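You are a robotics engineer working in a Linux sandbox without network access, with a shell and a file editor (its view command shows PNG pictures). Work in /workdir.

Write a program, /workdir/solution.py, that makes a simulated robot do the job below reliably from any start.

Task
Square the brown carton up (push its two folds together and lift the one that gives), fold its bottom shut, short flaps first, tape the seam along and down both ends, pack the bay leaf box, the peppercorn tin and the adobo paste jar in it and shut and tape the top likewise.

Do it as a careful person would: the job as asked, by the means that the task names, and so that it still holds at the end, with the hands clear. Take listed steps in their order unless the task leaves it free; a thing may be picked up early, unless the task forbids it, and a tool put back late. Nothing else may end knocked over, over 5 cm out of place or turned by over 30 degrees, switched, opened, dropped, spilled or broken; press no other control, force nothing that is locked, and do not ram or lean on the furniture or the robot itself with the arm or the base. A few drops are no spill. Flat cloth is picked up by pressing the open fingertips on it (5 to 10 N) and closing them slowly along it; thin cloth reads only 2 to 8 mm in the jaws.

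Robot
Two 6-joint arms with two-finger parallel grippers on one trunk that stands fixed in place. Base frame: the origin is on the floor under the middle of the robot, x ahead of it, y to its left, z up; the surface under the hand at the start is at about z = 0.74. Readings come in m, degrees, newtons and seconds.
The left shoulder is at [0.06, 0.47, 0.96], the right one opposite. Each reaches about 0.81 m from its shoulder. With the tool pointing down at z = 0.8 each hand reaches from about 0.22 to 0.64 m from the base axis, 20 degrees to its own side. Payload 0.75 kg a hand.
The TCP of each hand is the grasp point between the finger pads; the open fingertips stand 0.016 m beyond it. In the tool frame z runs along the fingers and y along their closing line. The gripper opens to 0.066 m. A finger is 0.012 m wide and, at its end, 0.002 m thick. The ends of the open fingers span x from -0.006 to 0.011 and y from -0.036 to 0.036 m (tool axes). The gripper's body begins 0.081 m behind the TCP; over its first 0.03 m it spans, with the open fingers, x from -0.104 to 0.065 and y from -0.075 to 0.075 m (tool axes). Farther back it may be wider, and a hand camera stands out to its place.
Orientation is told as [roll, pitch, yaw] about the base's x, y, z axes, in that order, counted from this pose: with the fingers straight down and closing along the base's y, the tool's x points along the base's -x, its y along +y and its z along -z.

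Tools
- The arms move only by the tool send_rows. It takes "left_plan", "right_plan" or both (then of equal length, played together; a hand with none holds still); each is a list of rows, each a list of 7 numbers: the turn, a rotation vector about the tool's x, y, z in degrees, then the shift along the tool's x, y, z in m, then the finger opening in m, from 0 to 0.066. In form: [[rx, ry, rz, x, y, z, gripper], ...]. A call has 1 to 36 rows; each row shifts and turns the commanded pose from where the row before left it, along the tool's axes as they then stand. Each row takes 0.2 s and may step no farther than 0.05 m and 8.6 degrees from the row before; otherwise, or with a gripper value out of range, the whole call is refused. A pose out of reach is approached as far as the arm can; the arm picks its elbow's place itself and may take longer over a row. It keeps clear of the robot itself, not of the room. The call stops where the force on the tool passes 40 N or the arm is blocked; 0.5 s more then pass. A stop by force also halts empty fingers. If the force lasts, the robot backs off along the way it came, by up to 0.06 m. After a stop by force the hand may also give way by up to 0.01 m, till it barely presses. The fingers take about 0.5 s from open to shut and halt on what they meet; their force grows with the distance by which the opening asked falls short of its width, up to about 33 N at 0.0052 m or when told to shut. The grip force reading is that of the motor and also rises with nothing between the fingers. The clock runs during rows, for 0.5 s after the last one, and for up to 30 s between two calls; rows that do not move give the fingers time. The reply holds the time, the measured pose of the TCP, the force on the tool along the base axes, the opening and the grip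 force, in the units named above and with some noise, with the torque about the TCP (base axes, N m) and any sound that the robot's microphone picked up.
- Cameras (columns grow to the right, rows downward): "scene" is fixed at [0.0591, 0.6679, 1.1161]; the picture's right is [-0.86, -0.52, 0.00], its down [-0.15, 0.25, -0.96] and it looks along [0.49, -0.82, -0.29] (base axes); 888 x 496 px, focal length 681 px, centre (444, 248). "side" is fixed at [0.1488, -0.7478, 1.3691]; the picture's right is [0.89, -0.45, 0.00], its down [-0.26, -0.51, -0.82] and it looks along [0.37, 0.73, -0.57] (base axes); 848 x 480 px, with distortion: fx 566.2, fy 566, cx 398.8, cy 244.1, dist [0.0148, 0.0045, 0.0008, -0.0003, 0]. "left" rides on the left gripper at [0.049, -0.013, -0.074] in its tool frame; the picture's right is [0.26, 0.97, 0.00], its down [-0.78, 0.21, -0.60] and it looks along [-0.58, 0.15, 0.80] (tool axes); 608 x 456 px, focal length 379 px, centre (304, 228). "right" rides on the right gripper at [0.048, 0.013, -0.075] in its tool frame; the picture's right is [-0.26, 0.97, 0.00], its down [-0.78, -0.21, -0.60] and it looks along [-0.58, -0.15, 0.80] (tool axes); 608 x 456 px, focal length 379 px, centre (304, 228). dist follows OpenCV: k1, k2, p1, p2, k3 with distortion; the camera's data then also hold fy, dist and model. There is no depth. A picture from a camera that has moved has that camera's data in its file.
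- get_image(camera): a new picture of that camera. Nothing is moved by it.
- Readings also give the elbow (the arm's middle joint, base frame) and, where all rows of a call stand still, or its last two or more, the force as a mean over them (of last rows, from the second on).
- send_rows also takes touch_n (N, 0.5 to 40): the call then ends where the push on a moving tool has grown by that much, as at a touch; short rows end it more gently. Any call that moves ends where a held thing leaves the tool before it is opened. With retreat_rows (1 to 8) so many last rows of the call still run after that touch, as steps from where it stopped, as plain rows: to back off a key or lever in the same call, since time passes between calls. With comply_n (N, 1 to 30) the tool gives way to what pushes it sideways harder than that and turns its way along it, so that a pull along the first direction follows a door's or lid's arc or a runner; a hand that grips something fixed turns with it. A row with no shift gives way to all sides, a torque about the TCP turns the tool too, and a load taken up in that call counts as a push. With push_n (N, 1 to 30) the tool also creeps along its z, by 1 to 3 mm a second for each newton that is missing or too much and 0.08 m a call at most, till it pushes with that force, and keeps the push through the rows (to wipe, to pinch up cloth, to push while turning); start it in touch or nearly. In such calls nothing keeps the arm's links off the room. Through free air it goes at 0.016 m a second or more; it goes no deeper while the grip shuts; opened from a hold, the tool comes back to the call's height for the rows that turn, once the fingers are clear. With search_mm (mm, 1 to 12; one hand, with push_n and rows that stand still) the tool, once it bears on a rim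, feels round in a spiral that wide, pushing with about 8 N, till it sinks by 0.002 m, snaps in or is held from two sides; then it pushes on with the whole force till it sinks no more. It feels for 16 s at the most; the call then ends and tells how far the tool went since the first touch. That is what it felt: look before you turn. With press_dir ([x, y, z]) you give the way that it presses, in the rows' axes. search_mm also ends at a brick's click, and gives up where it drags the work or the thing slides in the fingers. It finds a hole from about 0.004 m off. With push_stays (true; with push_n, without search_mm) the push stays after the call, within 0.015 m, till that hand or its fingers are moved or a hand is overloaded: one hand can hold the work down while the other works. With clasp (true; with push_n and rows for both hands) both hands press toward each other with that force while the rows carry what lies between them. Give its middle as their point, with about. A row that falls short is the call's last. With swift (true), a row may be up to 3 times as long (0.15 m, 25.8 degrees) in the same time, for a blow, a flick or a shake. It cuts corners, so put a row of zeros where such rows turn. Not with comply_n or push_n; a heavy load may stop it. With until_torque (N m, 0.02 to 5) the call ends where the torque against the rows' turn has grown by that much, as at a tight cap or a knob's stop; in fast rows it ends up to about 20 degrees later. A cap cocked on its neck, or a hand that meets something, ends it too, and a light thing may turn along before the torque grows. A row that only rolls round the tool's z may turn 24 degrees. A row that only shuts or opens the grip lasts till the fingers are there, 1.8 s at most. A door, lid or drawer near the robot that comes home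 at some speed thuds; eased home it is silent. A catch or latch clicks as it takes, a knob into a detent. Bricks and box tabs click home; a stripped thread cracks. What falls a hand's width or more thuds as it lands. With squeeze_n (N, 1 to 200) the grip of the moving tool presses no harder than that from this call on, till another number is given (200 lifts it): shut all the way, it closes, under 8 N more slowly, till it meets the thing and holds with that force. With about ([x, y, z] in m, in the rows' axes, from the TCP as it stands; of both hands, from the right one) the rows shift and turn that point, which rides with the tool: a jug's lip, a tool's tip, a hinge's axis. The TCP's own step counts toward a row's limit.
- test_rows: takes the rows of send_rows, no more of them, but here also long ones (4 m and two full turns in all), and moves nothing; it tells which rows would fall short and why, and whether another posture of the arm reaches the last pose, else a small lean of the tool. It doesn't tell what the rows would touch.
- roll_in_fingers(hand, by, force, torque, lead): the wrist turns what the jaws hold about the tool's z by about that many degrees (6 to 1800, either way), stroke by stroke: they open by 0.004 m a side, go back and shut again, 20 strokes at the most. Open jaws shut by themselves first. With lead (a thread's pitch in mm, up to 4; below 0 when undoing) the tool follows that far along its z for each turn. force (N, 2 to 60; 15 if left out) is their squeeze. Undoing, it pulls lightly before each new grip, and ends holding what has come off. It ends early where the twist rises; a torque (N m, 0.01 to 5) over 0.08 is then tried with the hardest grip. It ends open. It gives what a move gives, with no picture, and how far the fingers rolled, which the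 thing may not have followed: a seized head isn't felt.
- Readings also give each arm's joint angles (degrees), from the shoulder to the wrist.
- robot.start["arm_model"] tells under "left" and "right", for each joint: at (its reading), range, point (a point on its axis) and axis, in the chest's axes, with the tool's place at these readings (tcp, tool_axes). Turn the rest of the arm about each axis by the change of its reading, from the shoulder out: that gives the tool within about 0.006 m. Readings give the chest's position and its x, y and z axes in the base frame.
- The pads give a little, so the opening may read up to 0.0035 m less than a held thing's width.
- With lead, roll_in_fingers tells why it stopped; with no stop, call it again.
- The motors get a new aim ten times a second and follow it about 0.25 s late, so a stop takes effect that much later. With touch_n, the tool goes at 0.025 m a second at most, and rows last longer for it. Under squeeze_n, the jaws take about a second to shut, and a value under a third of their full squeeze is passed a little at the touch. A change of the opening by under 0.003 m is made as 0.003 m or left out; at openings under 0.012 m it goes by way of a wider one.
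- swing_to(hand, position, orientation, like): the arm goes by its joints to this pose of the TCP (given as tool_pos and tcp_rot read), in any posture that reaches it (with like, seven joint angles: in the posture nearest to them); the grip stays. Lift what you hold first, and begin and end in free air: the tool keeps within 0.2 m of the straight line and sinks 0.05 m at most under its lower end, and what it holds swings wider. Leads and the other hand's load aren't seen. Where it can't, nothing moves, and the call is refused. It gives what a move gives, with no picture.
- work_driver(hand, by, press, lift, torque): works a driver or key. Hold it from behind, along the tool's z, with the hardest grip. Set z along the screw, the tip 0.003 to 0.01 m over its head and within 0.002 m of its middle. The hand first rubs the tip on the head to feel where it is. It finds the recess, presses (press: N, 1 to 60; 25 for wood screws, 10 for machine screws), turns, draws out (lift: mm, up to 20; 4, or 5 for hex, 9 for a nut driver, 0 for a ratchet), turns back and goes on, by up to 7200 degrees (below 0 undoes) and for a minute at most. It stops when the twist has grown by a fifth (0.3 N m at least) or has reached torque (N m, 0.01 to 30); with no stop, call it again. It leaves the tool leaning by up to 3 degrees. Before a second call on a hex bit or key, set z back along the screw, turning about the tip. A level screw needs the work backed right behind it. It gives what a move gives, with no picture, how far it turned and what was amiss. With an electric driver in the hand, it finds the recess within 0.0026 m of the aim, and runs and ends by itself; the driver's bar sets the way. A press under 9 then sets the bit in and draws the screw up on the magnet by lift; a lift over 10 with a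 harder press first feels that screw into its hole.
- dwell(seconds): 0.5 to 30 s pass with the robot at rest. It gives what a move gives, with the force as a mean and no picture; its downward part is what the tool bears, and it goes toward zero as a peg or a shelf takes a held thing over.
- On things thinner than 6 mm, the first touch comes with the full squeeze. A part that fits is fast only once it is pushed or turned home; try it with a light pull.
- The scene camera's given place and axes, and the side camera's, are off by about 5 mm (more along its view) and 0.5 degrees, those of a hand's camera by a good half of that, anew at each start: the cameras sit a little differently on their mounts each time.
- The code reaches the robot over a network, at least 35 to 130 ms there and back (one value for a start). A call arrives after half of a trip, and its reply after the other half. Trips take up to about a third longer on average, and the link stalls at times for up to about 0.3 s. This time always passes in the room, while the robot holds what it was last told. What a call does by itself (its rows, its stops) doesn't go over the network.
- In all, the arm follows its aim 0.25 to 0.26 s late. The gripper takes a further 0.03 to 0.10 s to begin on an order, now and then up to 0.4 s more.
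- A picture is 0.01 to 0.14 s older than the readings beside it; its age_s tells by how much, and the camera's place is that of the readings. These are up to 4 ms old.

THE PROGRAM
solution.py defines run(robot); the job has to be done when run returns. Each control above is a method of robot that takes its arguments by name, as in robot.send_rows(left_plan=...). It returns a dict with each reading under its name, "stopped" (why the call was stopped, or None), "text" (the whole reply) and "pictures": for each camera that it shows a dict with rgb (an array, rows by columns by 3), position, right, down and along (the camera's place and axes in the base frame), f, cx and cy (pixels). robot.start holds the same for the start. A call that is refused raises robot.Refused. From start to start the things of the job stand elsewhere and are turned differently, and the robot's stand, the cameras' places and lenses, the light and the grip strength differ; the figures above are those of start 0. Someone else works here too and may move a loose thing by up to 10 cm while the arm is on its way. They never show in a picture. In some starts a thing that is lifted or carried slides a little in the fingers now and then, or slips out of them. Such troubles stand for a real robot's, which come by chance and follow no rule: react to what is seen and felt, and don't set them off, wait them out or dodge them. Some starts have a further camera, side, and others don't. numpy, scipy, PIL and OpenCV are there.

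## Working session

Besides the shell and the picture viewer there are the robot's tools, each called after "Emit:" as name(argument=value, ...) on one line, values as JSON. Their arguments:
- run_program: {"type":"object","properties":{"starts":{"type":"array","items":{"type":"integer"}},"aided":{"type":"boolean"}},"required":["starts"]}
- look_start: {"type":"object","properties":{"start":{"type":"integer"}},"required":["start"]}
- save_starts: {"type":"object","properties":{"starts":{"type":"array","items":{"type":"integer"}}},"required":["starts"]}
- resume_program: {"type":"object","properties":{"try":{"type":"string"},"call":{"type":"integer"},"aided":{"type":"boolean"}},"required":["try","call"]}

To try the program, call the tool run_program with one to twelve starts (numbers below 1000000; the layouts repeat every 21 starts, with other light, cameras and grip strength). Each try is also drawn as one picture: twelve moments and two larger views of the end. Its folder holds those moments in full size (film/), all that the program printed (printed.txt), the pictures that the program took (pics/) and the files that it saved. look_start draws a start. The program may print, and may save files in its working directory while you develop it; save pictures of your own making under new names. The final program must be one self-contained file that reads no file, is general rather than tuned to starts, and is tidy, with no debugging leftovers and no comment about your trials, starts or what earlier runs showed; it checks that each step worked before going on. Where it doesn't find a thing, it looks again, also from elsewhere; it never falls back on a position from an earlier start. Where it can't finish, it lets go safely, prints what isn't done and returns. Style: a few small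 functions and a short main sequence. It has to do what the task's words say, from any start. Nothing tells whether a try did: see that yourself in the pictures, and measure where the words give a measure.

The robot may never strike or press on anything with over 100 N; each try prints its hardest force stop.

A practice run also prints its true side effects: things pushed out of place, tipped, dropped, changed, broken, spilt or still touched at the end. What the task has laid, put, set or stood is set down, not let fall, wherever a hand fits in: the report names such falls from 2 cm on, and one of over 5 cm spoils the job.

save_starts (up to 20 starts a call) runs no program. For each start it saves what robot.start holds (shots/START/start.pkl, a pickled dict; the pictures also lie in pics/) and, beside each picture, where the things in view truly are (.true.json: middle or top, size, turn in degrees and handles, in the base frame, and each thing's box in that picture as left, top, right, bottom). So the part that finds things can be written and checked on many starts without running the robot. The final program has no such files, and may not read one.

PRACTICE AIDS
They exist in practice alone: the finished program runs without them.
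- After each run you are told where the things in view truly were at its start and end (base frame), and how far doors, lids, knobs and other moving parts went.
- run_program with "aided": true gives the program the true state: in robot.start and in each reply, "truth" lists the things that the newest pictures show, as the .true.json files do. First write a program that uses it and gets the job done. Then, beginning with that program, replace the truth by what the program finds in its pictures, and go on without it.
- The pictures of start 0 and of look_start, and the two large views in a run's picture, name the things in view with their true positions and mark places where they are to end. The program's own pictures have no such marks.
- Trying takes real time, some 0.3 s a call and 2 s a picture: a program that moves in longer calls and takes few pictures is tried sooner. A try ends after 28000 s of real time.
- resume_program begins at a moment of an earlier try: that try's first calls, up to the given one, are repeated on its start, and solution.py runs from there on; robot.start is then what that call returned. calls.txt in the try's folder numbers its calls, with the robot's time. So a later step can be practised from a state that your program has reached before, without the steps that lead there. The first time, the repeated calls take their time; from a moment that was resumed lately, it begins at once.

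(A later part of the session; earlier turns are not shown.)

```bash
cd /workdir; ls; wc -l src/*.py dev/*.py; cat mk.sh; cat src/a_geo.py src/b_arm.py
```

```text
calib1.pkl
dev
dry
last
lg
lq
mk.sh
old
pics
runs
shots
solution.py
src
start0
tm
tools
view
   196 src/a_geo.py
   229 src/b_arm.py
   279 src/c_see.py
    42 src/d_survey.py
   133 src/d_things.py
   199 src/e_carton.py
   139 src/f_flaps.py
    98 src/g_tape.py
   142 src/h_plan.py
   125 src/i_pack.py
   238 src/k_job.py
    28 dev/e20.py
    14 dev/e21.py
    14 dev/e22.py
    17 dev/e23.py
    33 dev/f0.py
    90 dev/h2.py
    66 dev/harness.py
   121 dev/x1.py
  2203 total
#!/bin/sh
# mk.sh [RESUME_RUN RESUME_NAME] with STOP from the environment
cd /workdir; { cat src/[a-x]_*.py dev/h2.py; if [ -n "$1" ]; then echo "RESUME = ('$1', '$2')"; else echo "RESUME = None"; fi; echo "STOP = '$STOP'"; } > solution.py; python3 -c "import ast;ast.parse(open('solution.py').read())"
import itertools
import math
from collections import namedtuple

import cv2
import numpy as np
from scipy.ndimage import map_coordinates
from scipy.optimize import least_squares
from scipy.spatial.transform import Rotation

X, Y, Z = np.eye(3)
NONE = np.zeros(3)
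TABLE = 0.74
OPEN = 0.066


class Trouble(Exception):
    """A step cannot be finished."""


# ---------------------------------------------------------------- geometry

def V(*values):
    return np.array(values, float)


def unit(v):
    return np.asarray(v, float) / np.linalg.norm(v)


def spin(vector):
    """Rotation matrix of a rotation vector in radians."""
    return Rotation.from_rotvec(vector).as_matrix()


def turn(axis, degrees):
    return spin(unit(axis) * math.radians(degrees))


def rotvec(R):
    return Rotation.from_matrix(R).as_rotvec()


def angle_between(A, B):
    return math.degrees(math.acos(min(1, max(-1, (np.sum(A * B) - 1) / 2))))


def frame(z, x):
    """Axes whose z is given and whose x is as near to the given one as can be."""
    z = unit(z)
    x = unit(x - z * (x @ z))
    return np.column_stack([x, np.cross(z, x), z])


def rx(a):
    c, s = math.cos(a), math.sin(a)
    return np.array([[1, 0, 0], [0, c, -s], [0, s, c]])


def ry(a):
    c, s = math.cos(a), math.sin(a)
    return np.array([[c, 0, s], [0, 1, 0], [-s, 0, c]])


def rz(a):
    c, s = math.cos(a), math.sin(a)
    return np.array([[c, -s, 0], [s, c, 0], [0, 0, 1]])


def sind(degrees):
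    return math.sin(math.radians(degrees))


def cosd(degrees):
    return math.cos(math.radians(degrees))


def heading(azimuth):
    return V(cosd(azimuth), sind(azimuth), 0)


def bearing(vector):
    return math.degrees(math.atan2(vector[1], vector[0]))


def block(x, y, z):
    return np.array(list(itertools.product(x, y, z)))


def drum(x, y, radius, z):
    return np.array([V(x, y, height) + radius * heading(azimuth) for azimuth in range(0, 360, 15) for height in z])


class Site:
    """A level frame. On the carton, u runs along its length to the right and v away from the robot."""

    def __init__(self, place, yaw):
        self.place, self.yaw, self.axes = np.array(place, float), float(yaw), rz(math.radians(yaw))
        self.u, self.v = self.axes.T[:2]

    def at(self, u, v, z=0):
        return self.place + self.axes @ V(u, v, z)

    def moved(self, u=0, v=0, z=0, yaw=0):
        return Site(self.at(u, v, z), self.yaw + yaw)

    def points(self, local):
        return self.place + local @ self.axes.T

    def near(self, other, distance, degrees):
        return np.linalg.norm(self.place - other.place) < distance and abs(self.yaw - other.yaw) < degrees

    def toward(self, other, share):
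        return Site(self.place + (other.place - self.place) * share, self.yaw + (other.yaw - self.yaw) * share)


# ---------------------------------------------------------------- kinematics

DOWN = np.diag([-1.0, 1.0, -1.0])
SHOULDER = {'left': V(0.06, 0.47, 0.96), 'right': V(0.06, -0.47, 0.96)}
JOINT_SIGNS = {'left': V(-1, 1, 1, -1, 1, -1), 'right': V(1, 1, 1, 1, 1, 1)}
JOINT_MIN = np.radians([-172, -102, 4, -170, -102, -170])
JOINT_MAX = np.radians([172, 68, 175, 170, 123, 170])
STIFFNESS = V(80, 160, 280, 85, 250, 13)
UPPER_ARM, FOREARM, HAND = V(0.06, 0, 0.3), 0.3, 0.1997
FLANGE = np.array([[0, 0, 1.0], [0, 1, 0], [-1, 0, 0]])


def chain(side, q):
    """The tool's place and axes, and a point on each joint's axis with its direction."""
    R1 = rz(q[0])
    R3 = R1 @ ry(q[1] + q[2] - math.pi / 2)
    R4 = R3 @ rx(q[3])
    R6 = R4 @ ry(q[4]) @ rx(q[5])
    shoulder = SHOULDER[side]
    elbow = shoulder + R1 @ ry(q[1]) @ UPPER_ARM
    wrist = elbow + R3[:, 0] * FOREARM
    points = np.array([shoulder, shoulder, elbow, wrist, wrist, wrist])
    axes = np.array([Z, R1[:, 1], R1[:, 1], R3[:, 0], R4[:, 1], R6[:, 0]])
    return wrist + R6[:, 0] * HAND, R6 @ FLANGE, points, axes


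def pointing(azimuth, tilt):
    """Tool axes: tilted from straight down toward an azimuth."""
    return rz(math.radians(azimuth)) @ ry(math.radians(-tilt)) @ DOWN


def forward(side, q):
    return chain(side, q)[:2]


def jacobian(side, q):
    p, _, points, axes = chain(side, q)
    return np.vstack([np.cross(axes, p - points).T, axes.T])


def posture(side, p, R, near=None):
    """Joint angles for a pose, with the wrist bent the way nearest to near; None out of reach."""
    d = p - R[:, 2] * HAND - SHOULDER[side]
    span, upper = np.linalg.norm(d), np.linalg.norm(UPPER_ARM)
    if not 0.1 < span < upper + FOREARM - 0.004:
        return None
    crank = math.atan2(UPPER_ARM[0], UPPER_ARM[2])
    rise = math.acos((upper ** 2 + span ** 2 - FOREARM ** 2) / (2 * upper * span))
    bend = math.acos((span ** 2 - upper ** 2 - FOREARM ** 2) / (2 * upper * FOREARM))
    arm = [math.atan2(d[1], d[0]), math.atan2(math.hypot(d[0], d[1]), d[2]) - rise - crank, bend + crank]
    M = (rz(arm[0]) @ ry(arm[1] + arm[2] - math.pi / 2)).T @ R @ FLANGE.T
    ways = [V(*arm, math.atan2(s * M[1, 0], -s * M[2, 0]), s * math.acos(min(1, max(-1, M[0, 0]))),
              math.atan2(s * M[0, 1], s * M[0, 2])) for s in (1, -1)]
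    return ways[0] if near is None else min(ways, key=lambda way: np.abs(way - near).sum())


def inverse(side, p, R, near=None):
    """Likewise, but None also beyond the joints' limits."""
    q = posture(side, p, R, near)
    return q if q is not None and np.all(q > JOINT_MIN) and np.all(q < JOINT_MAX) else None


def refine(side, q, p, R):
    """Joint angles close to q that agree with a finely measured pose."""
    p0, R0 = forward(side, q)
    J = jacobian(side, q) * V(1, 1, 1, 0.1, 0.1, 0.1)[:, None]
    return q + np.linalg.solve(J.T @ J + 1e-4 * np.eye(6), J.T @ np.r_[p - p0, 0.1 * rotvec(R @ R0.T)])


def lag(side, q, way):
    """How far the soft joints stay behind their aim: sag under the links' weight, and friction."""
    _, R, points, axes = chain(side, q)
    load = np.zeros(6)
    for joint, centre, mass in ((1, points[1:3].mean(0), 0.8), (2, points[2:4].mean(0), 0.75),
                                (5, points[3] + 0.09 * R[:, 2], 0.7)):
        load[:joint + 1] += (axes * np.cross(centre - points, -9.81 * mass * Z)).sum(1)[:joint + 1]
    friction = V(0.1, 0.25 + 0.085 * abs(load[1]), 0.45, 0.33, 0.3, 0.25)
    return np.radians(V(0, 0.13, 0.1, 0.4, 0.35, 0) * load - way * friction)


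# ---------------------------------------------------------------- arms

TIP = V(0.002, 0, 0.016)
EASY_WRIST = V(0, 0, 1.5, 0, 1.5, 0)


def with_tip(point, axes, grip=0, push=NONE, tip=TIP):
    """The pose (place, axes, opening, push) that has a point of the fingers at a point of the room."""
    return point - axes @ tip, axes, grip, push


def raised(pose, height):
    return pose[0] + Z * height, pose[1], pose[2], NONE


def way_out(arm):
    """Poses that take a hand's push off, back it away a little and lift it as far as the arm reaches."""
    p, R = arm.at
    back = p - R[:, 2] * V(0.015, 0.015, 0)
    top = V(*back[:2], max(p[2] + 0.02, min(p[2] + 0.17, 1.05)))
    for _ in range(20):
        if np.linalg.norm(top - R[:, 2] * HAND - SHOULDER[arm.side]) > 0.57:
            top = top + 0.01 * unit((SHOULDER[arm.side] - top) * V(1, 1, 0))
    return [(point, R, arm.grip, NONE) for point in (back, top)]


class Arm:
    """One arm. Poses are true ones: the errors of the readings are allowed for."""

    def __init__(self, side, reply):
        self.side = side
        self.errors = np.zeros(12)      # joint offsets, then shift and turn of the camera on its mount
        self.grey = np.zeros(2)         # the tint that the table has in its camera
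        self.way = np.zeros(6)          # the direction in which each joint last moved
        self.trim = np.zeros(6)         # how much each joint was measured to lag beyond the model
        self.grip, self.push = OPEN, np.zeros(3)
        self.load = (0.0, np.zeros(3))  # mass in the hand, and its centre in the tool's frame
        self.lever = np.zeros(3)        # where the push acts, in the tool's frame
        self.read(reply)
        self.aim = (forward(side, self.reading)[0] + V(0.001, 0, 0.0055), DOWN)
        self.target = self.reading.copy()

    def read(self, reply):
        get = lambda name: np.array(reply[f'{self.side}_{name}'], float)
        q = np.radians(np.delete(get('joint angles'), 2)) * JOINT_SIGNS[self.side]
        R = Rotation.from_euler('xyz', get('tcp_rot'), degrees=True).as_matrix() @ DOWN
        self.reading = refine(self.side, q, get('tool_pos'), R)
        self.force, self.opening = get('wrist_force'), float(get('opening'))

    @property
    def at(self):
        return forward(self.side, self.reading + self.errors[:6])

    @property
    def goal(self):
        return forward(self.side, self.target + self.errors[:6])

    @property
    def pose(self):
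        return (*self.goal, self.grip, self.push)

    def point(self, local):
        """Where a point of the tool is."""
        p, R = self.at
        return p + R @ local

    def solve(self, p, R, near=None):
        q = inverse(self.side, p, R, self.target + self.errors[:6] if near is None else near)
        if q is None:
            raise Trouble(f'the {self.side} hand cannot reach {np.round(p, 3)}')
        return q

    def strain(self):
        """How far the soft joints give under the hand's push and load."""
        weight, R = 9.81 * self.load[0] * Z, self.goal[1]
        wrench = np.r_[self.push + weight, np.cross(R @ self.load[1], weight) + np.cross(R @ self.lever, self.push)]
        return jacobian(self.side, self.target).T @ wrench / STIFFNESS

    def command(self):
        return forward(self.side, self.target - lag(self.side, self.target, self.way) - self.trim + self.strain())

    def row(self, p, R, grip, push):
        """The row that takes the commanded pose to where it must be for the hand to push so at p, R."""
        q = self.solve(p, R) - self.errors[:6]
        self.way = np.clip(self.way + (q - self.target) / math.radians(0.4), -1, 1)
        self.target, self.grip, self.push = q, grip, push
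        (p, R), (p0, R0) = self.command(), self.aim
        twist, shift = np.degrees(rotvec(R0.T @ R)), R0.T @ (p - p0)
        twist *= min(1, 8.5 / (np.linalg.norm(twist) + 1e-9))
        shift *= min(1, 0.049 / (np.linalg.norm(shift) + 1e-9))
        self.aim = (p0 + R0 @ shift, R0 @ spin(np.radians(twist)))
        return [float(value) for value in (*twist, *shift, grip)]

    def compliance(self):
        """How far the hand gives to a force, as a matrix."""
        J = jacobian(self.side, self.target)[:3]
        return J / STIFFNESS @ J.T

    def miss(self):
        return self.goal[0] - self.at[0]

    def halted(self):
        """After a stop the commanded pose is the measured one."""
        self.target, self.push = self.reading.copy(), np.zeros(3)
        self.trim[:] = 0
        self.aim = self.command()

    def line(self, *keys, step=0.03, after=None):
        """Poses along straight lines through keys (place, axes, opening, push); None keeps a value."""
        poses = list(after or [])
        for key in keys:
            p0, R0, _, f0 = last = poses[-1] if poses else self.pose
            p1, R1, grip, f1 = (old if new is None else new for new, old in zip((*key, None, None, None), last))
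            twist = rotvec(R0.T @ R1)
            n = math.ceil(max(np.linalg.norm(p1 - p0) / step, angle_between(R0, R1) / 6.5,
                              np.linalg.norm(f1 - f0) / 4, 1) - 1e-6)
            poses += [(p0 + (p1 - p0) * t, R0 @ spin(twist * t), grip, f0 + (f1 - f0) * t)
                      for t in np.arange(1, n + 1) / n]
        return poses

    def swing(self, p, R, grip, near):
        """Poses along an even move of the joints; where the wrist passes through straight, it moves alone."""
        first, last = self.target + self.errors[:6], self.solve(p, R, near)
        keys = [first, last]
        if first[4] * last[4] < 0:
            straight = first + (last - first) * first[4] / (first[4] - last[4])
            keys[1:1] = [straight + np.eye(6)[4] * np.clip(q[4], -0.23, 0.15) for q in (first, last)]
        poses = []
        for q0, q1 in zip(keys, keys[1:]):
            fine = [forward(self.side, q0 + (q1 - q0) * t) for t in np.linspace(0, 1, 21)]
            pace = max(max(np.linalg.norm(a[0] - b[0]) / 0.035, angle_between(a[1], b[1]) / 7)
                       for a, b in zip(fine, fine[1:]))
            n = max(1, math.ceil(pace * 20), math.ceil(np.abs(q1 - q0).max() / 0.2))
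            poses += [(*forward(self.side, q0 + (q1 - q0) * i / n), grip, NONE) for i in range(1, n + 1)]
        return poses


class Rig:
    """Both arms and their cameras."""

    def __init__(self, robot):
        self.robot = robot
        self.arms = self.left, self.right = Arm('left', robot.start), Arm('right', robot.start)
        self.heard = ''

    def move(self, left=None, right=None, **options):
        """Plays lists of poses."""
        paths = {arm: path for arm, path in ((self.left, left), (self.right, right)) if path}
        count = max(map(len, paths.values()))
        for first in range(0, count, 36):
            rows = range(first, min(count, first + 36))
            plans = {arm.side + '_plan': [arm.row(*path[min(i, len(path) - 1)]) for i in rows]
                     for arm, path in paths.items()}
            reply = self.robot.send_rows(**plans, **options)
            self.left.read(reply)
            self.right.read(reply)
            self.heard = reply.get('heard', '')
            if reply['stopped']:
                for arm in paths:
                    arm.halted()
                raise Trouble(reply['stopped'])

    def go(self, left, right, step=0.03):
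        """Moves each hand that is given a pose there along a straight line."""
        self.move(*[pose and arm.line(pose, step=step) for arm, pose in zip(self.arms, (left, right))])

    def travel(self, left, right, near=(EASY_WRIST, EASY_WRIST)):
        """Swings each hand that is given a pose there through free air, and sees that it arrives."""
        paths = [pose and arm.swing(*pose[:3], like) for arm, pose, like in zip(self.arms, (left, right), near)]
        self.move(*paths)
        for arm, path in zip(self.arms, paths):
            if path and (np.abs(arm.reading - arm.target).max() > 0.2 or np.linalg.norm(arm.miss()) > 0.02):
                say('    REPOSTURE', arm.side, np.degrees(arm.reading - arm.target).round())
                self.anchor(arm)

    def anchor(self, arm):
        """Gives an arm its commanded pose and posture outright, where rows only add to the last."""
        p, R = arm.command()
        try:
            reply = self.robot.swing_to(
                hand=arm.side, position=p.tolist(),
                orientation=Rotation.from_matrix(R @ DOWN).as_euler('xyz', degrees=True).tolist(),
                like=np.insert(np.degrees(arm.target * JOINT_SIGNS[arm.side]), 2, 0).tolist())
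        except self.robot.Refused as refusal:
            raise Trouble(f'the {arm.side} arm cannot swing: {refusal}') from None
        arm.aim = p, R
        arm.read(reply)

    def follow(self, hands, angles, strength=1.15):
        """Bends a flap by the poses hands(angle, strength), and adapts the strength to how the flap keeps up."""
        for angle in angles:
            pushes = [strong[3] - weak[3] for weak, strong in zip(hands(angle, 0), hands(angle, 1))]
            for _ in range(3):
                self.go(*hands(angle, strength), 0.007)
                behind = sum(push @ arm.miss() for arm, push in zip(self.arms, pushes))
                give = sum(push @ arm.compliance() @ push for arm, push in zip(self.arms, pushes))
                show(f'follow {angle} k{strength:.2f} lag{1000 * behind / np.linalg.norm(pushes, axis=1).max():.0f}')
                strength = np.clip(strength + np.clip(0.6 * behind / give, -0.25, 0.2), 0.5, 1.9)
                if behind < 0.007 * np.linalg.norm(pushes, axis=1).max():
                    break
        return strength

    def one(self, arm, path, **options):
        self.move(**{arm.side: path}, **options)

    def wait(self, seconds):
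        reply = self.robot.dwell(seconds=seconds)
        for arm in self.arms:
            arm.read(reply)

    def settle(self, *arms, within=0.0015):
        """Corrects hands in free air till they are where they were sent."""
        for _ in range(3):
            again = {}
            for arm in arms:
                if np.linalg.norm(arm.miss()) > within:
                    miss = arm.reading - arm.target
                    wrong = np.abs(miss) > np.radians([0.08, 0.08, 0.08, 0.3, 0.15, 0.6])
                    arm.trim += miss * wrong
                    arm.way[wrong] = -np.sign(miss[wrong])
                    again[arm.side] = [arm.pose]
            if not again:
                break
            self.move(**again)

    def look(self, arm):
        return View(arm, self.robot.get_image(camera=arm.side)['pictures'][arm.side])
```

```bash
cd /workdir; cat src/c_see.py src/d_survey.py
```

```text
# ---------------------------------------------------------------- pictures

def mount(side):
    """Place and axes (right, down, along) of a hand camera in the tool's frame."""
    s = 1 if side == 'left' else -1
    return V(0.0484, -0.0126 * s, -0.0741), frame(V(-0.5775, 0.153 * s, 0.802), V(0.2565 * s, 0.9665, 0))


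def camera_pose(side, q, errors):
    p, R = forward(side, q + errors[:6])
    place, axes = mount(side)
    return p + R @ (place + errors[6:9]), R @ spin(errors[9:]) @ axes


def looking(side, eye, spot, roll):
    """A pose that puts the camera at eye, or as near as the arm reaches, with spot in the free part of the picture."""
    place, axes = mount(side)
    for share, rolled in itertools.product(np.arange(0, 0.6, 0.06), (0, 40, -40, 80, -80)):
        point = eye + (SHOULDER[side] - eye) * V(share, share, 0)
        along = unit(spot - point)
        R = frame(along, np.cross(heading(roll + rolled), along)) @ rx(math.radians(-8)) @ axes.T
        p = point - R @ place
        if np.linalg.norm(p - R[:, 2] * HAND - SHOULDER[side]) < 0.572 and inverse(side, p, R) is not None:
            break
    return p, R, OPEN


def finger_points(opening):
    """Points on the hull of each finger, in the tool's frame."""
    finger = np.vstack([block((-0.002 - 0.02 * t, 0.007 + 0.026 * t), opening / 2 + V(0.003 * t, 0.002 + 0.022 * t), [z])
                        for t, z in ((0, 0.016), (0.25, 0.003), (0.5, -0.01), (1, -0.036), (1, -0.06))])
    return finger, finger * V(1, -1, 1)


def disc(radius):
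    return cv2.getStructuringElement(cv2.MORPH_ELLIPSE, (2 * radius + 1,) * 2)


def sample(image, pixels, outside=0):
    return map_coordinates(image, [pixels[..., 1], pixels[..., 0]], order=1, cval=outside)


class View:
    """A picture from a hand camera."""

    def __init__(self, arm, picture):
        self.arm = arm
        self.focal, self.centre = picture['f'], V(picture['cx'], picture['cy']) - 0.5
        place, axes = mount(arm.side)
        R = np.column_stack([picture['right'], picture['down'], picture['along']]) @ axes.T
        self.q = refine(arm.side, arm.reading, picture['position'] - R @ place, R)
        self.rgb = cv2.GaussianBlur(picture['rgb'].astype(np.float32), (0, 0), 0.7)
        self.hidden = np.ones(self.rgb.shape[:2], np.float32)
        self.hidden[3:-3, 3:-3] = 0
        for corners in finger_points(arm.opening):
            hull = cv2.convexHull(self.pixels(corners, (place, axes)).astype(np.int32))
            cv2.fillConvexPoly(self.hidden, hull, 1)
            cv2.polylines(self.hidden, [hull], True, 1, 34)

    @property
    def pose(self):
        return camera_pose(self.arm.side, self.q, self.arm.errors)

    def pixels(self, points, pose=None):
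        place, axes = pose or self.pose
        seen = (points - place) @ axes
        return seen[..., :2] / np.maximum(seen[..., 2:], 0.005) * self.focal + self.centre

    def tint(self, blur=1.0):
        """Log ratios of red to green and of green to blue: colour whatever the brightness."""
        return -np.diff(np.log(cv2.GaussianBlur(self.rgb, (0, 0), blur) + 2), axis=2)

    def commonest(self, low, high):
        """The commonest tint within a range."""
        tints = self.tint(1.5)[(self.hidden == 0) & (self.rgb.mean(2) > 45)]
        bins = [np.arange(a, b, 0.01) for a, b in zip(low, high)]
        counts = cv2.GaussianBlur(np.histogram2d(*tints.T, bins)[0], (0, 0), 1.5, borderType=cv2.BORDER_CONSTANT)
        return V(*low) + 0.01 * (V(*np.unravel_index(counts.argmax(), counts.shape)) + 0.5)

    def likeness(self, tint, spread):
        """From 0 to 1: how near each pixel comes to a tint."""
        return np.exp(-(((self.tint() - tint) / spread) ** 2).sum(2) / 2).astype(np.float32) * (self.rgb.max(2) > 22)

    def marks(self, colour):
        """From -1 to 1: whether each pixel has a colour; 0 where it is hidden or dark."""
        low, high, least, bridge = colour
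        tint = self.tint() - self.arm.grey
        hue, strength = np.degrees(np.arctan2(tint[..., 1], tint[..., 0])), np.linalg.norm(tint, axis=2)
        marks = np.where((hue > low) & (hue < high), np.clip(3 * (strength / least - 1), -1, 1), -1)
        marks = cv2.morphologyEx(marks.astype(np.float32), cv2.MORPH_CLOSE, disc(bridge))
        return marks * (1 - self.hidden) * np.clip(self.rgb.max(2) / 20 - 1, 0, 1)

    def cover(self, bodies, pose):
        """The pixels that convex bodies, each given by its corners, would cover."""
        mask = np.zeros(self.hidden.shape, np.uint8)
        for corners in bodies:
            cv2.fillConvexPoly(mask, cv2.convexHull((self.pixels(corners, pose) * 16).astype(np.int32)), 1, shift=4)
        return mask

    def from_above(self, image, height, middle, size, cell):
        """image laid out on a level plane (rows along x, columns along y), zero where it is hidden."""
        steps = np.arange(-size, size + cell / 2, cell)
        grid = np.stack(np.broadcast_arrays(middle[0] + steps[:, None], middle[1] + steps, height), -1)
        return sample(image * (1 - self.hidden), self.pixels(grid)).astype(np.float32), grid


def best_match(plan, grid, bodies, yaws, rim):
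    """Score and site at which the ground plan of convex bodies, with a rim of something else, best matches a plan view."""
    cell = grid[1, 0, 0] - grid[0, 0, 0]
    half = round((np.linalg.norm(np.vstack(bodies)[:, :2], axis=1).max() + rim) / cell)
    best = (-np.inf, None)
    for yaw in yaws:
        shape = np.zeros((2 * half + 1,) * 2, np.float32)
        for body in bodies:
            cells = Site(NONE, yaw).points(body)[:, 1::-1] / cell + half
            cv2.fillConvexPoly(shape, cv2.convexHull((cells * 16).astype(np.int32)), 1, shift=4)
        kernel = 2 * shape - cv2.dilate(shape, disc(round(rim / cell)))
        scores = cv2.filter2D(plan, -1, kernel, borderType=cv2.BORDER_CONSTANT) / np.abs(kernel).sum()
        at = np.unravel_index(scores.argmax(), scores.shape)
        if scores[at] > best[0]:
            best = (scores[at], Site(V(*grid[at][:2], TABLE), yaw))
    return best


def find_edges(view, image, pixels, normals, reach, least):
    """Along each normal, the pixel where image drops most, and whether the drop is clear."""
    steps = np.arange(-reach, reach + 0.01, 0.25 if reach < 5 else 0.5)
    line = pixels[:, None] + normals[:, None] * steps[:, None]
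    drop = sample(image, line - normals[:, None]) - sample(image, line + normals[:, None])
    drop[sample(view.hidden, line, 1) > 0] = 0
    at = drop.argmax(1)
    return line[np.arange(len(line)), at], (drop.max(1) > least) & (at > 0) & (at < len(steps) - 1)


def climb(score, x, steps):
    """Pattern search for the x with the highest score."""
    best = score(x)
    for size in (1, 0.5, 0.25, 0.12):
        for _ in range(15):
            before = x
            for step in np.diag(steps * size)[steps != 0]:
                for trial in (x + step, x - step):
                    if (value := score(trial)) > best:
                        x, best = trial, value
                        break
            if x is before:
                break
    return x


def outline(view, bodies):
    """Points on the outline of convex bodies, as a mix of their corners; and the outward direction at each."""
    corners, mixes, normals, first = view.pixels(np.vstack(bodies)), [], [], 0
    for body in bodies:
        hull = first + cv2.convexHull(corners[first:first + len(body)].astype(np.float32), returnPoints=False).ravel()
        first += len(body)
        for a, b in zip(hull, np.roll(hull, -1)):
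            side = corners[b] - corners[a]
            count = round(np.linalg.norm(side) / 5)
            for share in (np.arange(count) + 0.5) / max(count, 1):
                mixes.append(np.bincount([a, b], [1 - share, share], len(corners)))
                normals.append(unit(side[::-1] * V(1, -1)))
    mixes, normals = np.reshape(mixes, (-1, len(corners))), np.reshape(normals, (-1, 2))
    outer = sample(view.cover(bodies, view.pose), mixes @ corners + 2 * normals) == 0
    keep = outer & (sample(view.hidden, mixes @ corners, 1) == 0)
    return mixes[keep], normals[keep]


def fit_outline(views, colour, bodies, guess, doubt):
    """Numbers (x, y, yaw, ...) for which bodies() has the outline of a colour.

    Also returns the share of the outline that is seen there, and by how many pixels the colour prevails within it.
    """
    marks, poses = [view.marks(colour) for view in views], [view.pose for view in views]
    x, doubt = V(*guess), V(*doubt)

    def overlap(x):
        parts = bodies(x)
        return sum(cv2.sumElems(cv2.copyTo(image, view.cover(parts, pose)))[0]
                   for view, pose, image in zip(views, poses, marks))

    def misses(x):
        corners = np.vstack(bodies(x))
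        return np.concatenate([((mixes @ view.pixels(corners, pose) - found) * normals).sum(1)
                               for view, pose, (mixes, found, normals) in zip(views, poses, edges)])

    x = climb(overlap, x, doubt / 2 * ((np.arange(len(x)) < 3) | (doubt > 10)))
    for reach in (14, 8, 4, 3):
        edges, count = [], 0
        for view, image in zip(views, marks):
            mixes, normals = outline(view, bodies(x))
            found, clear = find_edges(view, image, mixes @ view.pixels(np.vstack(bodies(x))), normals, reach, 0.4)
            edges.append((mixes[clear], found[clear], normals[clear]))
            count += len(mixes)
        scaled = least_squares(lambda y: np.r_[misses(guess + y * doubt), 3 * y], (x - guess) / (doubt + 1e-9),
                               loss='soft_l1' if reach > 5 else 'cauchy', f_scale=1.5, xtol=1e-3, ftol=1e-4).x
        x = guess + scaled * doubt
    return x, (np.abs(misses(x)) < 2.5).sum() / max(count, 20), overlap(x)


# ---------------------------------------------------------------- the flat carton, and calibration on it

LONG, WIDE, HIGH, FLAP, BOARD = 0.22, 0.15, 0.101, 0.076, 0.0035
CARD_SPREAD = V(0.05, 0.07)


def flat_outline():
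    """Points on the flat carton's upper edges, and the outward direction at each.

    The frame stands on the table under the middle of the front wall, x toward the right fold.
    """
    edges = [((-0.11, 0.046), (-0.11, -0.046)), ((0.26, -0.046), (0.26, 0.046))]
    for left, right, end in ((-0.107, 0.037, 0.123), (0.043, 0.257, 0.127)):
        corners = [(right, 0.052), (right, end), (left, end), (left, 0.052)]
        for a, b in zip(corners, corners[1:]):
            edges += [(a, b), ((b[0], -b[1]), (a[0], -a[1]))]
    points, outward = [], []
    for a, b in np.array(edges):
        n = int(np.linalg.norm(b - a) / 0.006)
        for t in (np.arange(n) + 0.5) / n:
            x, y = a + (b - a) * t
            points.append((x, y, min(0.0125, 0.0081 + 0.035 * (x + 0.11))))
            outward.append(unit(np.cross(np.r_[b - a, 0], Z)))
    return np.array(points), np.array(outward)


def spot_flat(view):
    """The flat carton's rough site in a picture, or None."""
    card = view.likeness(view.commonest((0.17, 0.3), (0.5, 0.62)), CARD_SPREAD)
    plan, grid = view.from_above(2 * card - 1, TABLE + 0.01, V(0.45, -0.15), 0.5, 0.005)
    score, middle = best_match(plan, grid, [block((-0.183, 0.183), (-0.123, 0.123), [0])], range(-180, 0, 3), 0.03)
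    return middle.moved(u=-0.075) if score > 0.25 else None


def locate_camera(view):
    """The camera's pose in the flat carton's frame and the covariance of that, or None."""
    rough = spot_flat(view)
    if rough is None:
        return None
    B, (place, axes) = rough.axes, view.pose
    pose = lambda x: (B.T @ (place - rough.place) + x[:3], spin(x[3:]) @ B.T @ axes)
    points, outward = flat_outline()
    slot = (np.abs(points[:, 0] - 0.04) < 0.004) & (np.abs(outward[:, 0]) > 0.5)
    warmth, x = view.rgb[..., 0] - view.rgb[..., 2], np.zeros(6)
    for reach in (28, 15, 8, 4, 2.5, 2.5):
        pixels = view.pixels(points, pose(x))
        along = view.pixels(points + 0.001 * np.cross(Z, outward), pose(x)) - pixels
        normals = along[:, ::-1] * V(-1, 1) / np.linalg.norm(along, axis=1)[:, None]
        found, clear = find_edges(view, warmth, pixels, normals, reach, 8)
        clear &= ~slot | (reach < 10)
        miss = lambda x: ((view.pixels(points[clear], pose(x)) - found[clear]) * normals[clear]).sum(1)
        fit = least_squares(lambda x: np.r_[miss(x), x[:3] / 0.02, x[3:] / 0.06], x,
                            loss='cauchy', f_scale=max(0.5, reach / 6))
        x = fit.x
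    return (*pose(x), np.linalg.inv(fit.jac.T @ fit.jac)) if (np.abs(miss(x)) < 0.8).sum() > 70 else None


ERROR_SIZES = np.r_[np.radians([1.5, 0.5, 0.5, 3, 2, 3]), [0.003] * 3, np.radians([0.3] * 3)]


def adjust(sightings, rough):
    """Errors of both arms and the carton's site that explain all sightings, and each one's misfit."""
    weights = [np.linalg.cholesky(np.linalg.inv(0.5 * spread + np.diag([4e-4] * 3 + [1.2e-3] * 3) ** 2)).T
               for _, (_, _, spread) in sightings]

    def unpack(x):
        errors = {'left': x[:12] * ERROR_SIZES, 'right': x[12:24] * ERROR_SIZES}
        return errors, rough.moved(0.05 * x[24], 0.05 * x[25], 0, 10 * x[26])

    def misfits(x):
        errors, flat = unpack(x)
        for (view, (eye, axes, _)), weight in zip(sightings, weights):
            p, R = camera_pose(view.arm.side, view.q, errors[view.arm.side])
            yield weight @ np.r_[(p - flat.place) @ flat.axes - eye, rotvec(flat.axes.T @ R @ axes.T)]

    x = least_squares(lambda x: np.concatenate([*misfits(x), x]), np.zeros(27), loss='soft_l1', f_scale=2).x
    return *unpack(x), np.array([np.linalg.norm(m) for m in misfits(x)])


PARKED = {'left': V(0.33, 0.42, 1.08), 'right': V(0.33, -0.56, 1.08)}
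CALIBRATION_VIEWS = {
    'right': [((0.40, -0.06, 1.05), 160), ((0.24, -0.19, 1.07), 40), ((0.26, -0.03, 1.05), -70),
              ((0.30, -0.54, 1.03), -40), ((0.34, -0.52, 1.02), -140)],
    'left': [((0.22, 0.06, 1.08), 50), ((0.45, 0.07, 1.02), 60), ((0.27, 0.02, 1.04), -70),
             ((0.36, -0.07, 1.05), 180), ((0.48, 0.22, 1.03), -100)]}


def send(rig, arm, pose):
    rig.travel(*[pose if other is arm else None for other in rig.arms])


def park(rig, arm):
    send(rig, arm, (PARKED[arm.side], DOWN, OPEN))


def view_from(rig, arm, eye, spot, roll=0):
    send(rig, arm, looking(arm.side, V(*eye), spot, roll))
    return rig.look(arm)


def calibrate(rig):
    """Finds the flat carton, and from several views of it the errors of both arms. Returns its site and the views."""
    park(rig, rig.left)
    for y in (-0.24, -0.05, -0.42, -0.24):
        rough = spot_flat(view_from(rig, rig.right, (0.3, y, 1.17), V(0.42, y, TABLE), 90))
        if not rough:
            continue
        views = []
        for arm in (rig.right, rig.left):
            own = [view_from(rig, arm, eye, rough.at(0.07, 0), roll) for eye, roll in CALIBRATION_VIEWS[arm.side]]
            arm.grey = np.median([view.commonest((-0.12, -0.05), (0.2, 0.3)) for view in own], axis=0)
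            views += own
            park(rig, arm)
        sightings = [(view, found) for view in views if (found := locate_camera(view))]
        errors, flat, misfits = adjust(sightings, rough)
        say('    misfits', misfits.round(1), errors)
        if (misfits < 10).sum() >= 7:
            for arm in rig.arms:
                arm.errors = errors[arm.side]
            return flat, views
    raise Trouble('the flat carton was not found')
```

```bash
cd /workdir; cat src/d_things.py
```

```text
# ---------------------------------------------------------------- finding things

END, SIDE_WALL = 0.1135, 0.0785                  # from the carton's middle to the outside of its walls
MIDDLE = {'lying': 0.0785, 'inverted': 0.126, 'upright': 0.054}    # height of its middle over the table
RIM = 0.051                                      # from its middle to the creases of the flaps

# Hues from and to and least strength, against the table's tint; the pixels of print that are bridged.
Colour = namedtuple('Colour', 'low high least bridge', defaults=[0])
CARD, TAPE = Colour(35, 85, 0.17), Colour(45, 85, 0.62)

# bodies: the parts that have the colour; hull: half length, half width, rounding and height; period: of its yaw
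Kind = namedtuple('Kind', 'name colour bodies hull period')
BAY = Kind('bay leaf box', Colour(115, 165, 0.07, 6), [block((-0.045, 0.045), (-0.025, 0.025), [0.04])],
           (0.045, 0.025, 0, 0.04), 180)
TIN = Kind('peppercorn tin', Colour(-8, 22, 0.5), [drum(0, 0, 0.022, [0.044])], (0, 0, 0.0265, 0.045), 0)
JAR = Kind('adobo paste jar', Colour(64, 92, 0.5), [drum(0, 0, 0.025, (0.036, 0.044))], (0, 0, 0.0265, 0.045), 0)
TRAY = Kind('tray', Colour(-25, 22, 0.16), [block((-0.085, 0.085), (-0.13, 0.13), (0, 0.013))], (0.07, 0.115, 0.015, 0.014), 180)
GUN = Kind('tape gun', Colour(-8, 76, 0.55), [drum(0.036, 0.01, 0.054, (0.005, 0.053)),
                                         block((-0.153, -0.026), (-0.028, -0.007), (0.014, 0.044))],
           (0.124, 0.033, 0.03, 0.06), 360)
FLAT = Kind('flat carton', CARD, [block((-0.184, 0.184), (-0.125, 0.125), (0.001, 0.01))], (0.185, 0.127, 0, 0.013), 180)
BOX = Kind('carton', CARD, None, (END, SIDE_WALL, 0.005, 0.185), 180)


def refit(views, kind, rough):
    """The site near a rough one at which a thing's outline is seen, or None."""
    site = lambda x: Site(V(x[0], x[1], TABLE), x[2])
    x, share, _ = fit_outline(views, kind.colour, lambda x: [site(x).points(body) for body in kind.bodies],
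                              (*rough.place[:2], rough.yaw), (0.02, 0.02, 15 * (kind.period > 0)))
    told(kind, site(x), f'share {share:.2f} views {len(views)}')
    return site(x) if share > 0.35 else None


def find(views, kind, middle, size):
    """The rough site of a thing within a square round a middle, or None."""
    height = TABLE + np.vstack(kind.bodies)[:, 2].max()
    plans, grids = zip(*[view.from_above(view.marks(kind.colour), height, middle, size, 0.004) for view in views])
    plan = sum(plans) / np.maximum(1, sum(np.abs(plan) for plan in plans))
    score, rough = best_match(plan, grids[0], kind.bodies, range(-180, kind.period - 179, 10), 0.012)
    say('      found', kind.name, '%.2f' % score) if score < 0.45 else None
    return rough if score > 0.2 else None


def look_for(rig, arm, kind, near):
    """Finds a thing from two sides above its last site; failing that, from higher up and from round about."""
    views = []
    for du, dv, height in ((0, 0, 0), (0, 0, 0), (0, 0, 0.1), (0, 0.12, 0.1), (0, -0.12, 0.1), (-0.12, 0, 0.1), (0.12, 0, 0.1)):
        spot = near.place + V(du, dv, 0.03)
        away = bearing(spot - SHOULDER[arm.side])
        eye = spot + Z * (0.29 + height + min(kind.hull[0], 0.08)) - 0.08 * heading(away + 55 * (-1) ** len(views))
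        views.append(view_from(rig, arm, eye, spot, away))
        rough = len(views) > 1 and find(views[-2:], kind, spot, 0.16 + kind.hull[0])
        if rough and (site := refit(views[-2:], kind, rough)):
            return site
    raise Trouble(f'the {kind.name} was not found')


def hover_over(rig, arm, kind, site, pose):
    """Brings the hand to a pose over a thing, and sees from there that the thing is still where it was."""
    rig.one(arm, arm.line(pose))
    seen = refit([rig.look(arm)], kind, site)
    if not seen or not seen.near(site, 0.015, 10):
        raise Trouble(f'the {kind.name} has moved')
    return seen


# Angles of the left, right, near and far flap.
STANDING, SHORT_IN, NEAR_IN, AJAR, SHUT = (0, 0, 0, 0), (66, 66, 0, 0), (87, 87, 45, 0), (87, 87, 50, 50), (90, 90, 90, 90)


class Carton(namedtuple('Carton', 'site lie flaps open_below skew')):
    """The carton as it is, or may be: flaps are the upper ones, and skew is 90 when it is flat."""

    @property
    def rim(self):
        return self.site.moved(z=MIDDLE[self.lie] + RIM)

    def but(self, **changes):
        return self._replace(**changes)

    def bodies(self):
        """The corners of the walls and of each flap that stands out from them."""
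        bodies = [block((-END, END), (-SIDE_WALL, SIDE_WALL), (-RIM - 0.001, RIM + 0.001))]
        for azimuth, angle in zip((0, 180, 90, -90), self.flaps):
            half, reach, sunk = (0.108, 0.0765, 0) if azimuth % 180 else (0.073, 0.1115, 0.003)
            for side, fold in [(1, angle)] + [(-1, 0)] * self.open_below:
                flap = block((-0.002, 0.0015), (-half, half), (0, FLAP)) @ ry(math.radians(fold)).T
                bodies.append(Site(NONE, azimuth).points(flap + V(-reach, 0, RIM - sunk)) * V(1, 1, side))
        if self.lie == 'lying':
            rise = V(sind(self.skew), 0, cosd(self.skew))
            shape, middle = np.array([X, -rise, Y]), Z * BOARD + rise * WIDE / 2
        else:
            shape, middle = np.array([X, heading(90 - self.skew), Z]), Z * MIDDLE[self.lie]
        return [self.site.points(body @ shape + middle) for body in bodies]


def carton_views(rig, arms, carton):
    """Pictures of the carton from above its left and its right end."""
    eyes = {rig.left: V(-0.09, 0.2, 0.36), rig.right: V(-0.05, -0.22, 0.36)}
    spot = carton.site.at(0, 0, MIDDLE[carton.lie] + 0.02)
    rig.travel(*[arm in arms and looking(arm.side, spot + eyes[arm], spot, bearing(-eyes[arm])) for arm in rig.arms])
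    return [rig.look(arm) for arm in arms]


def fit_carton(views, guess):
    """How well the pictures bear a guess out (pixels, and share of the outline), and the guess with its site and skew refined."""
    at = lambda x: guess.but(site=Site(V(x[0], x[1], TABLE), x[2]), skew=x[3])
    loose = guess.open_below * (15 if guess.lie == 'lying' else 0.7)
    x, share, pixels = fit_outline(views, CARD, lambda x: at(x).but(flaps=x[4:]).bodies(),
                                   (*guess.site.place[:2], guess.site.yaw, guess.skew, *guess.flaps),
                                   (0.05, 0.05, 20, loose, 8, 8, 8, 8))
    FITS.append(f'{guess.lie[:3]}/{guess.site.yaw:.0f}/{x[3]:.1f}/{"/".join("%.0f" % a for a in x[4:])} {share:.2f} {pixels / 1000:.1f}k')
    return pixels, share, at(x)


def tape_gaps(views, rim):
    """How much of the right half of the seam, and of the end wall below it, shows no tape."""
    seam = [(u, 0, 0.003) for u in np.arange(-0.004, 0.106, 0.004)]
    wall = [(END, 0, -z) for z in np.arange(0.008, 0.04, 0.004)]
    view = views[-1]
    taped = view.marks(TAPE)
    across = lambda line: np.array([sample(taped, view.pixels(rim.points(np.array(line) + Y * v))) for v in (-0.009, 0.009)])
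    return [0.004 * (across(line).min(0) < 0).sum() for line in (seam, wall)]


def bare_depth(view, middle):
    """How far ahead the table is bare behind a point, short of anything coloured that stands there."""
    plan, grid = view.from_above(view.marks(Colour(-180, 180, 0.13)), TABLE, middle, 0.2, 0.004)
    strip = plan[:, np.abs(grid[0, :, 1] - middle[1]) < 0.085]
    taken = ((strip >= 0).mean(1) > 0.15) & (grid[:, 0, 0] > middle[0])
    return grid[taken, 0, 0].min(initial=middle[0] + 0.2) - 0.045
```

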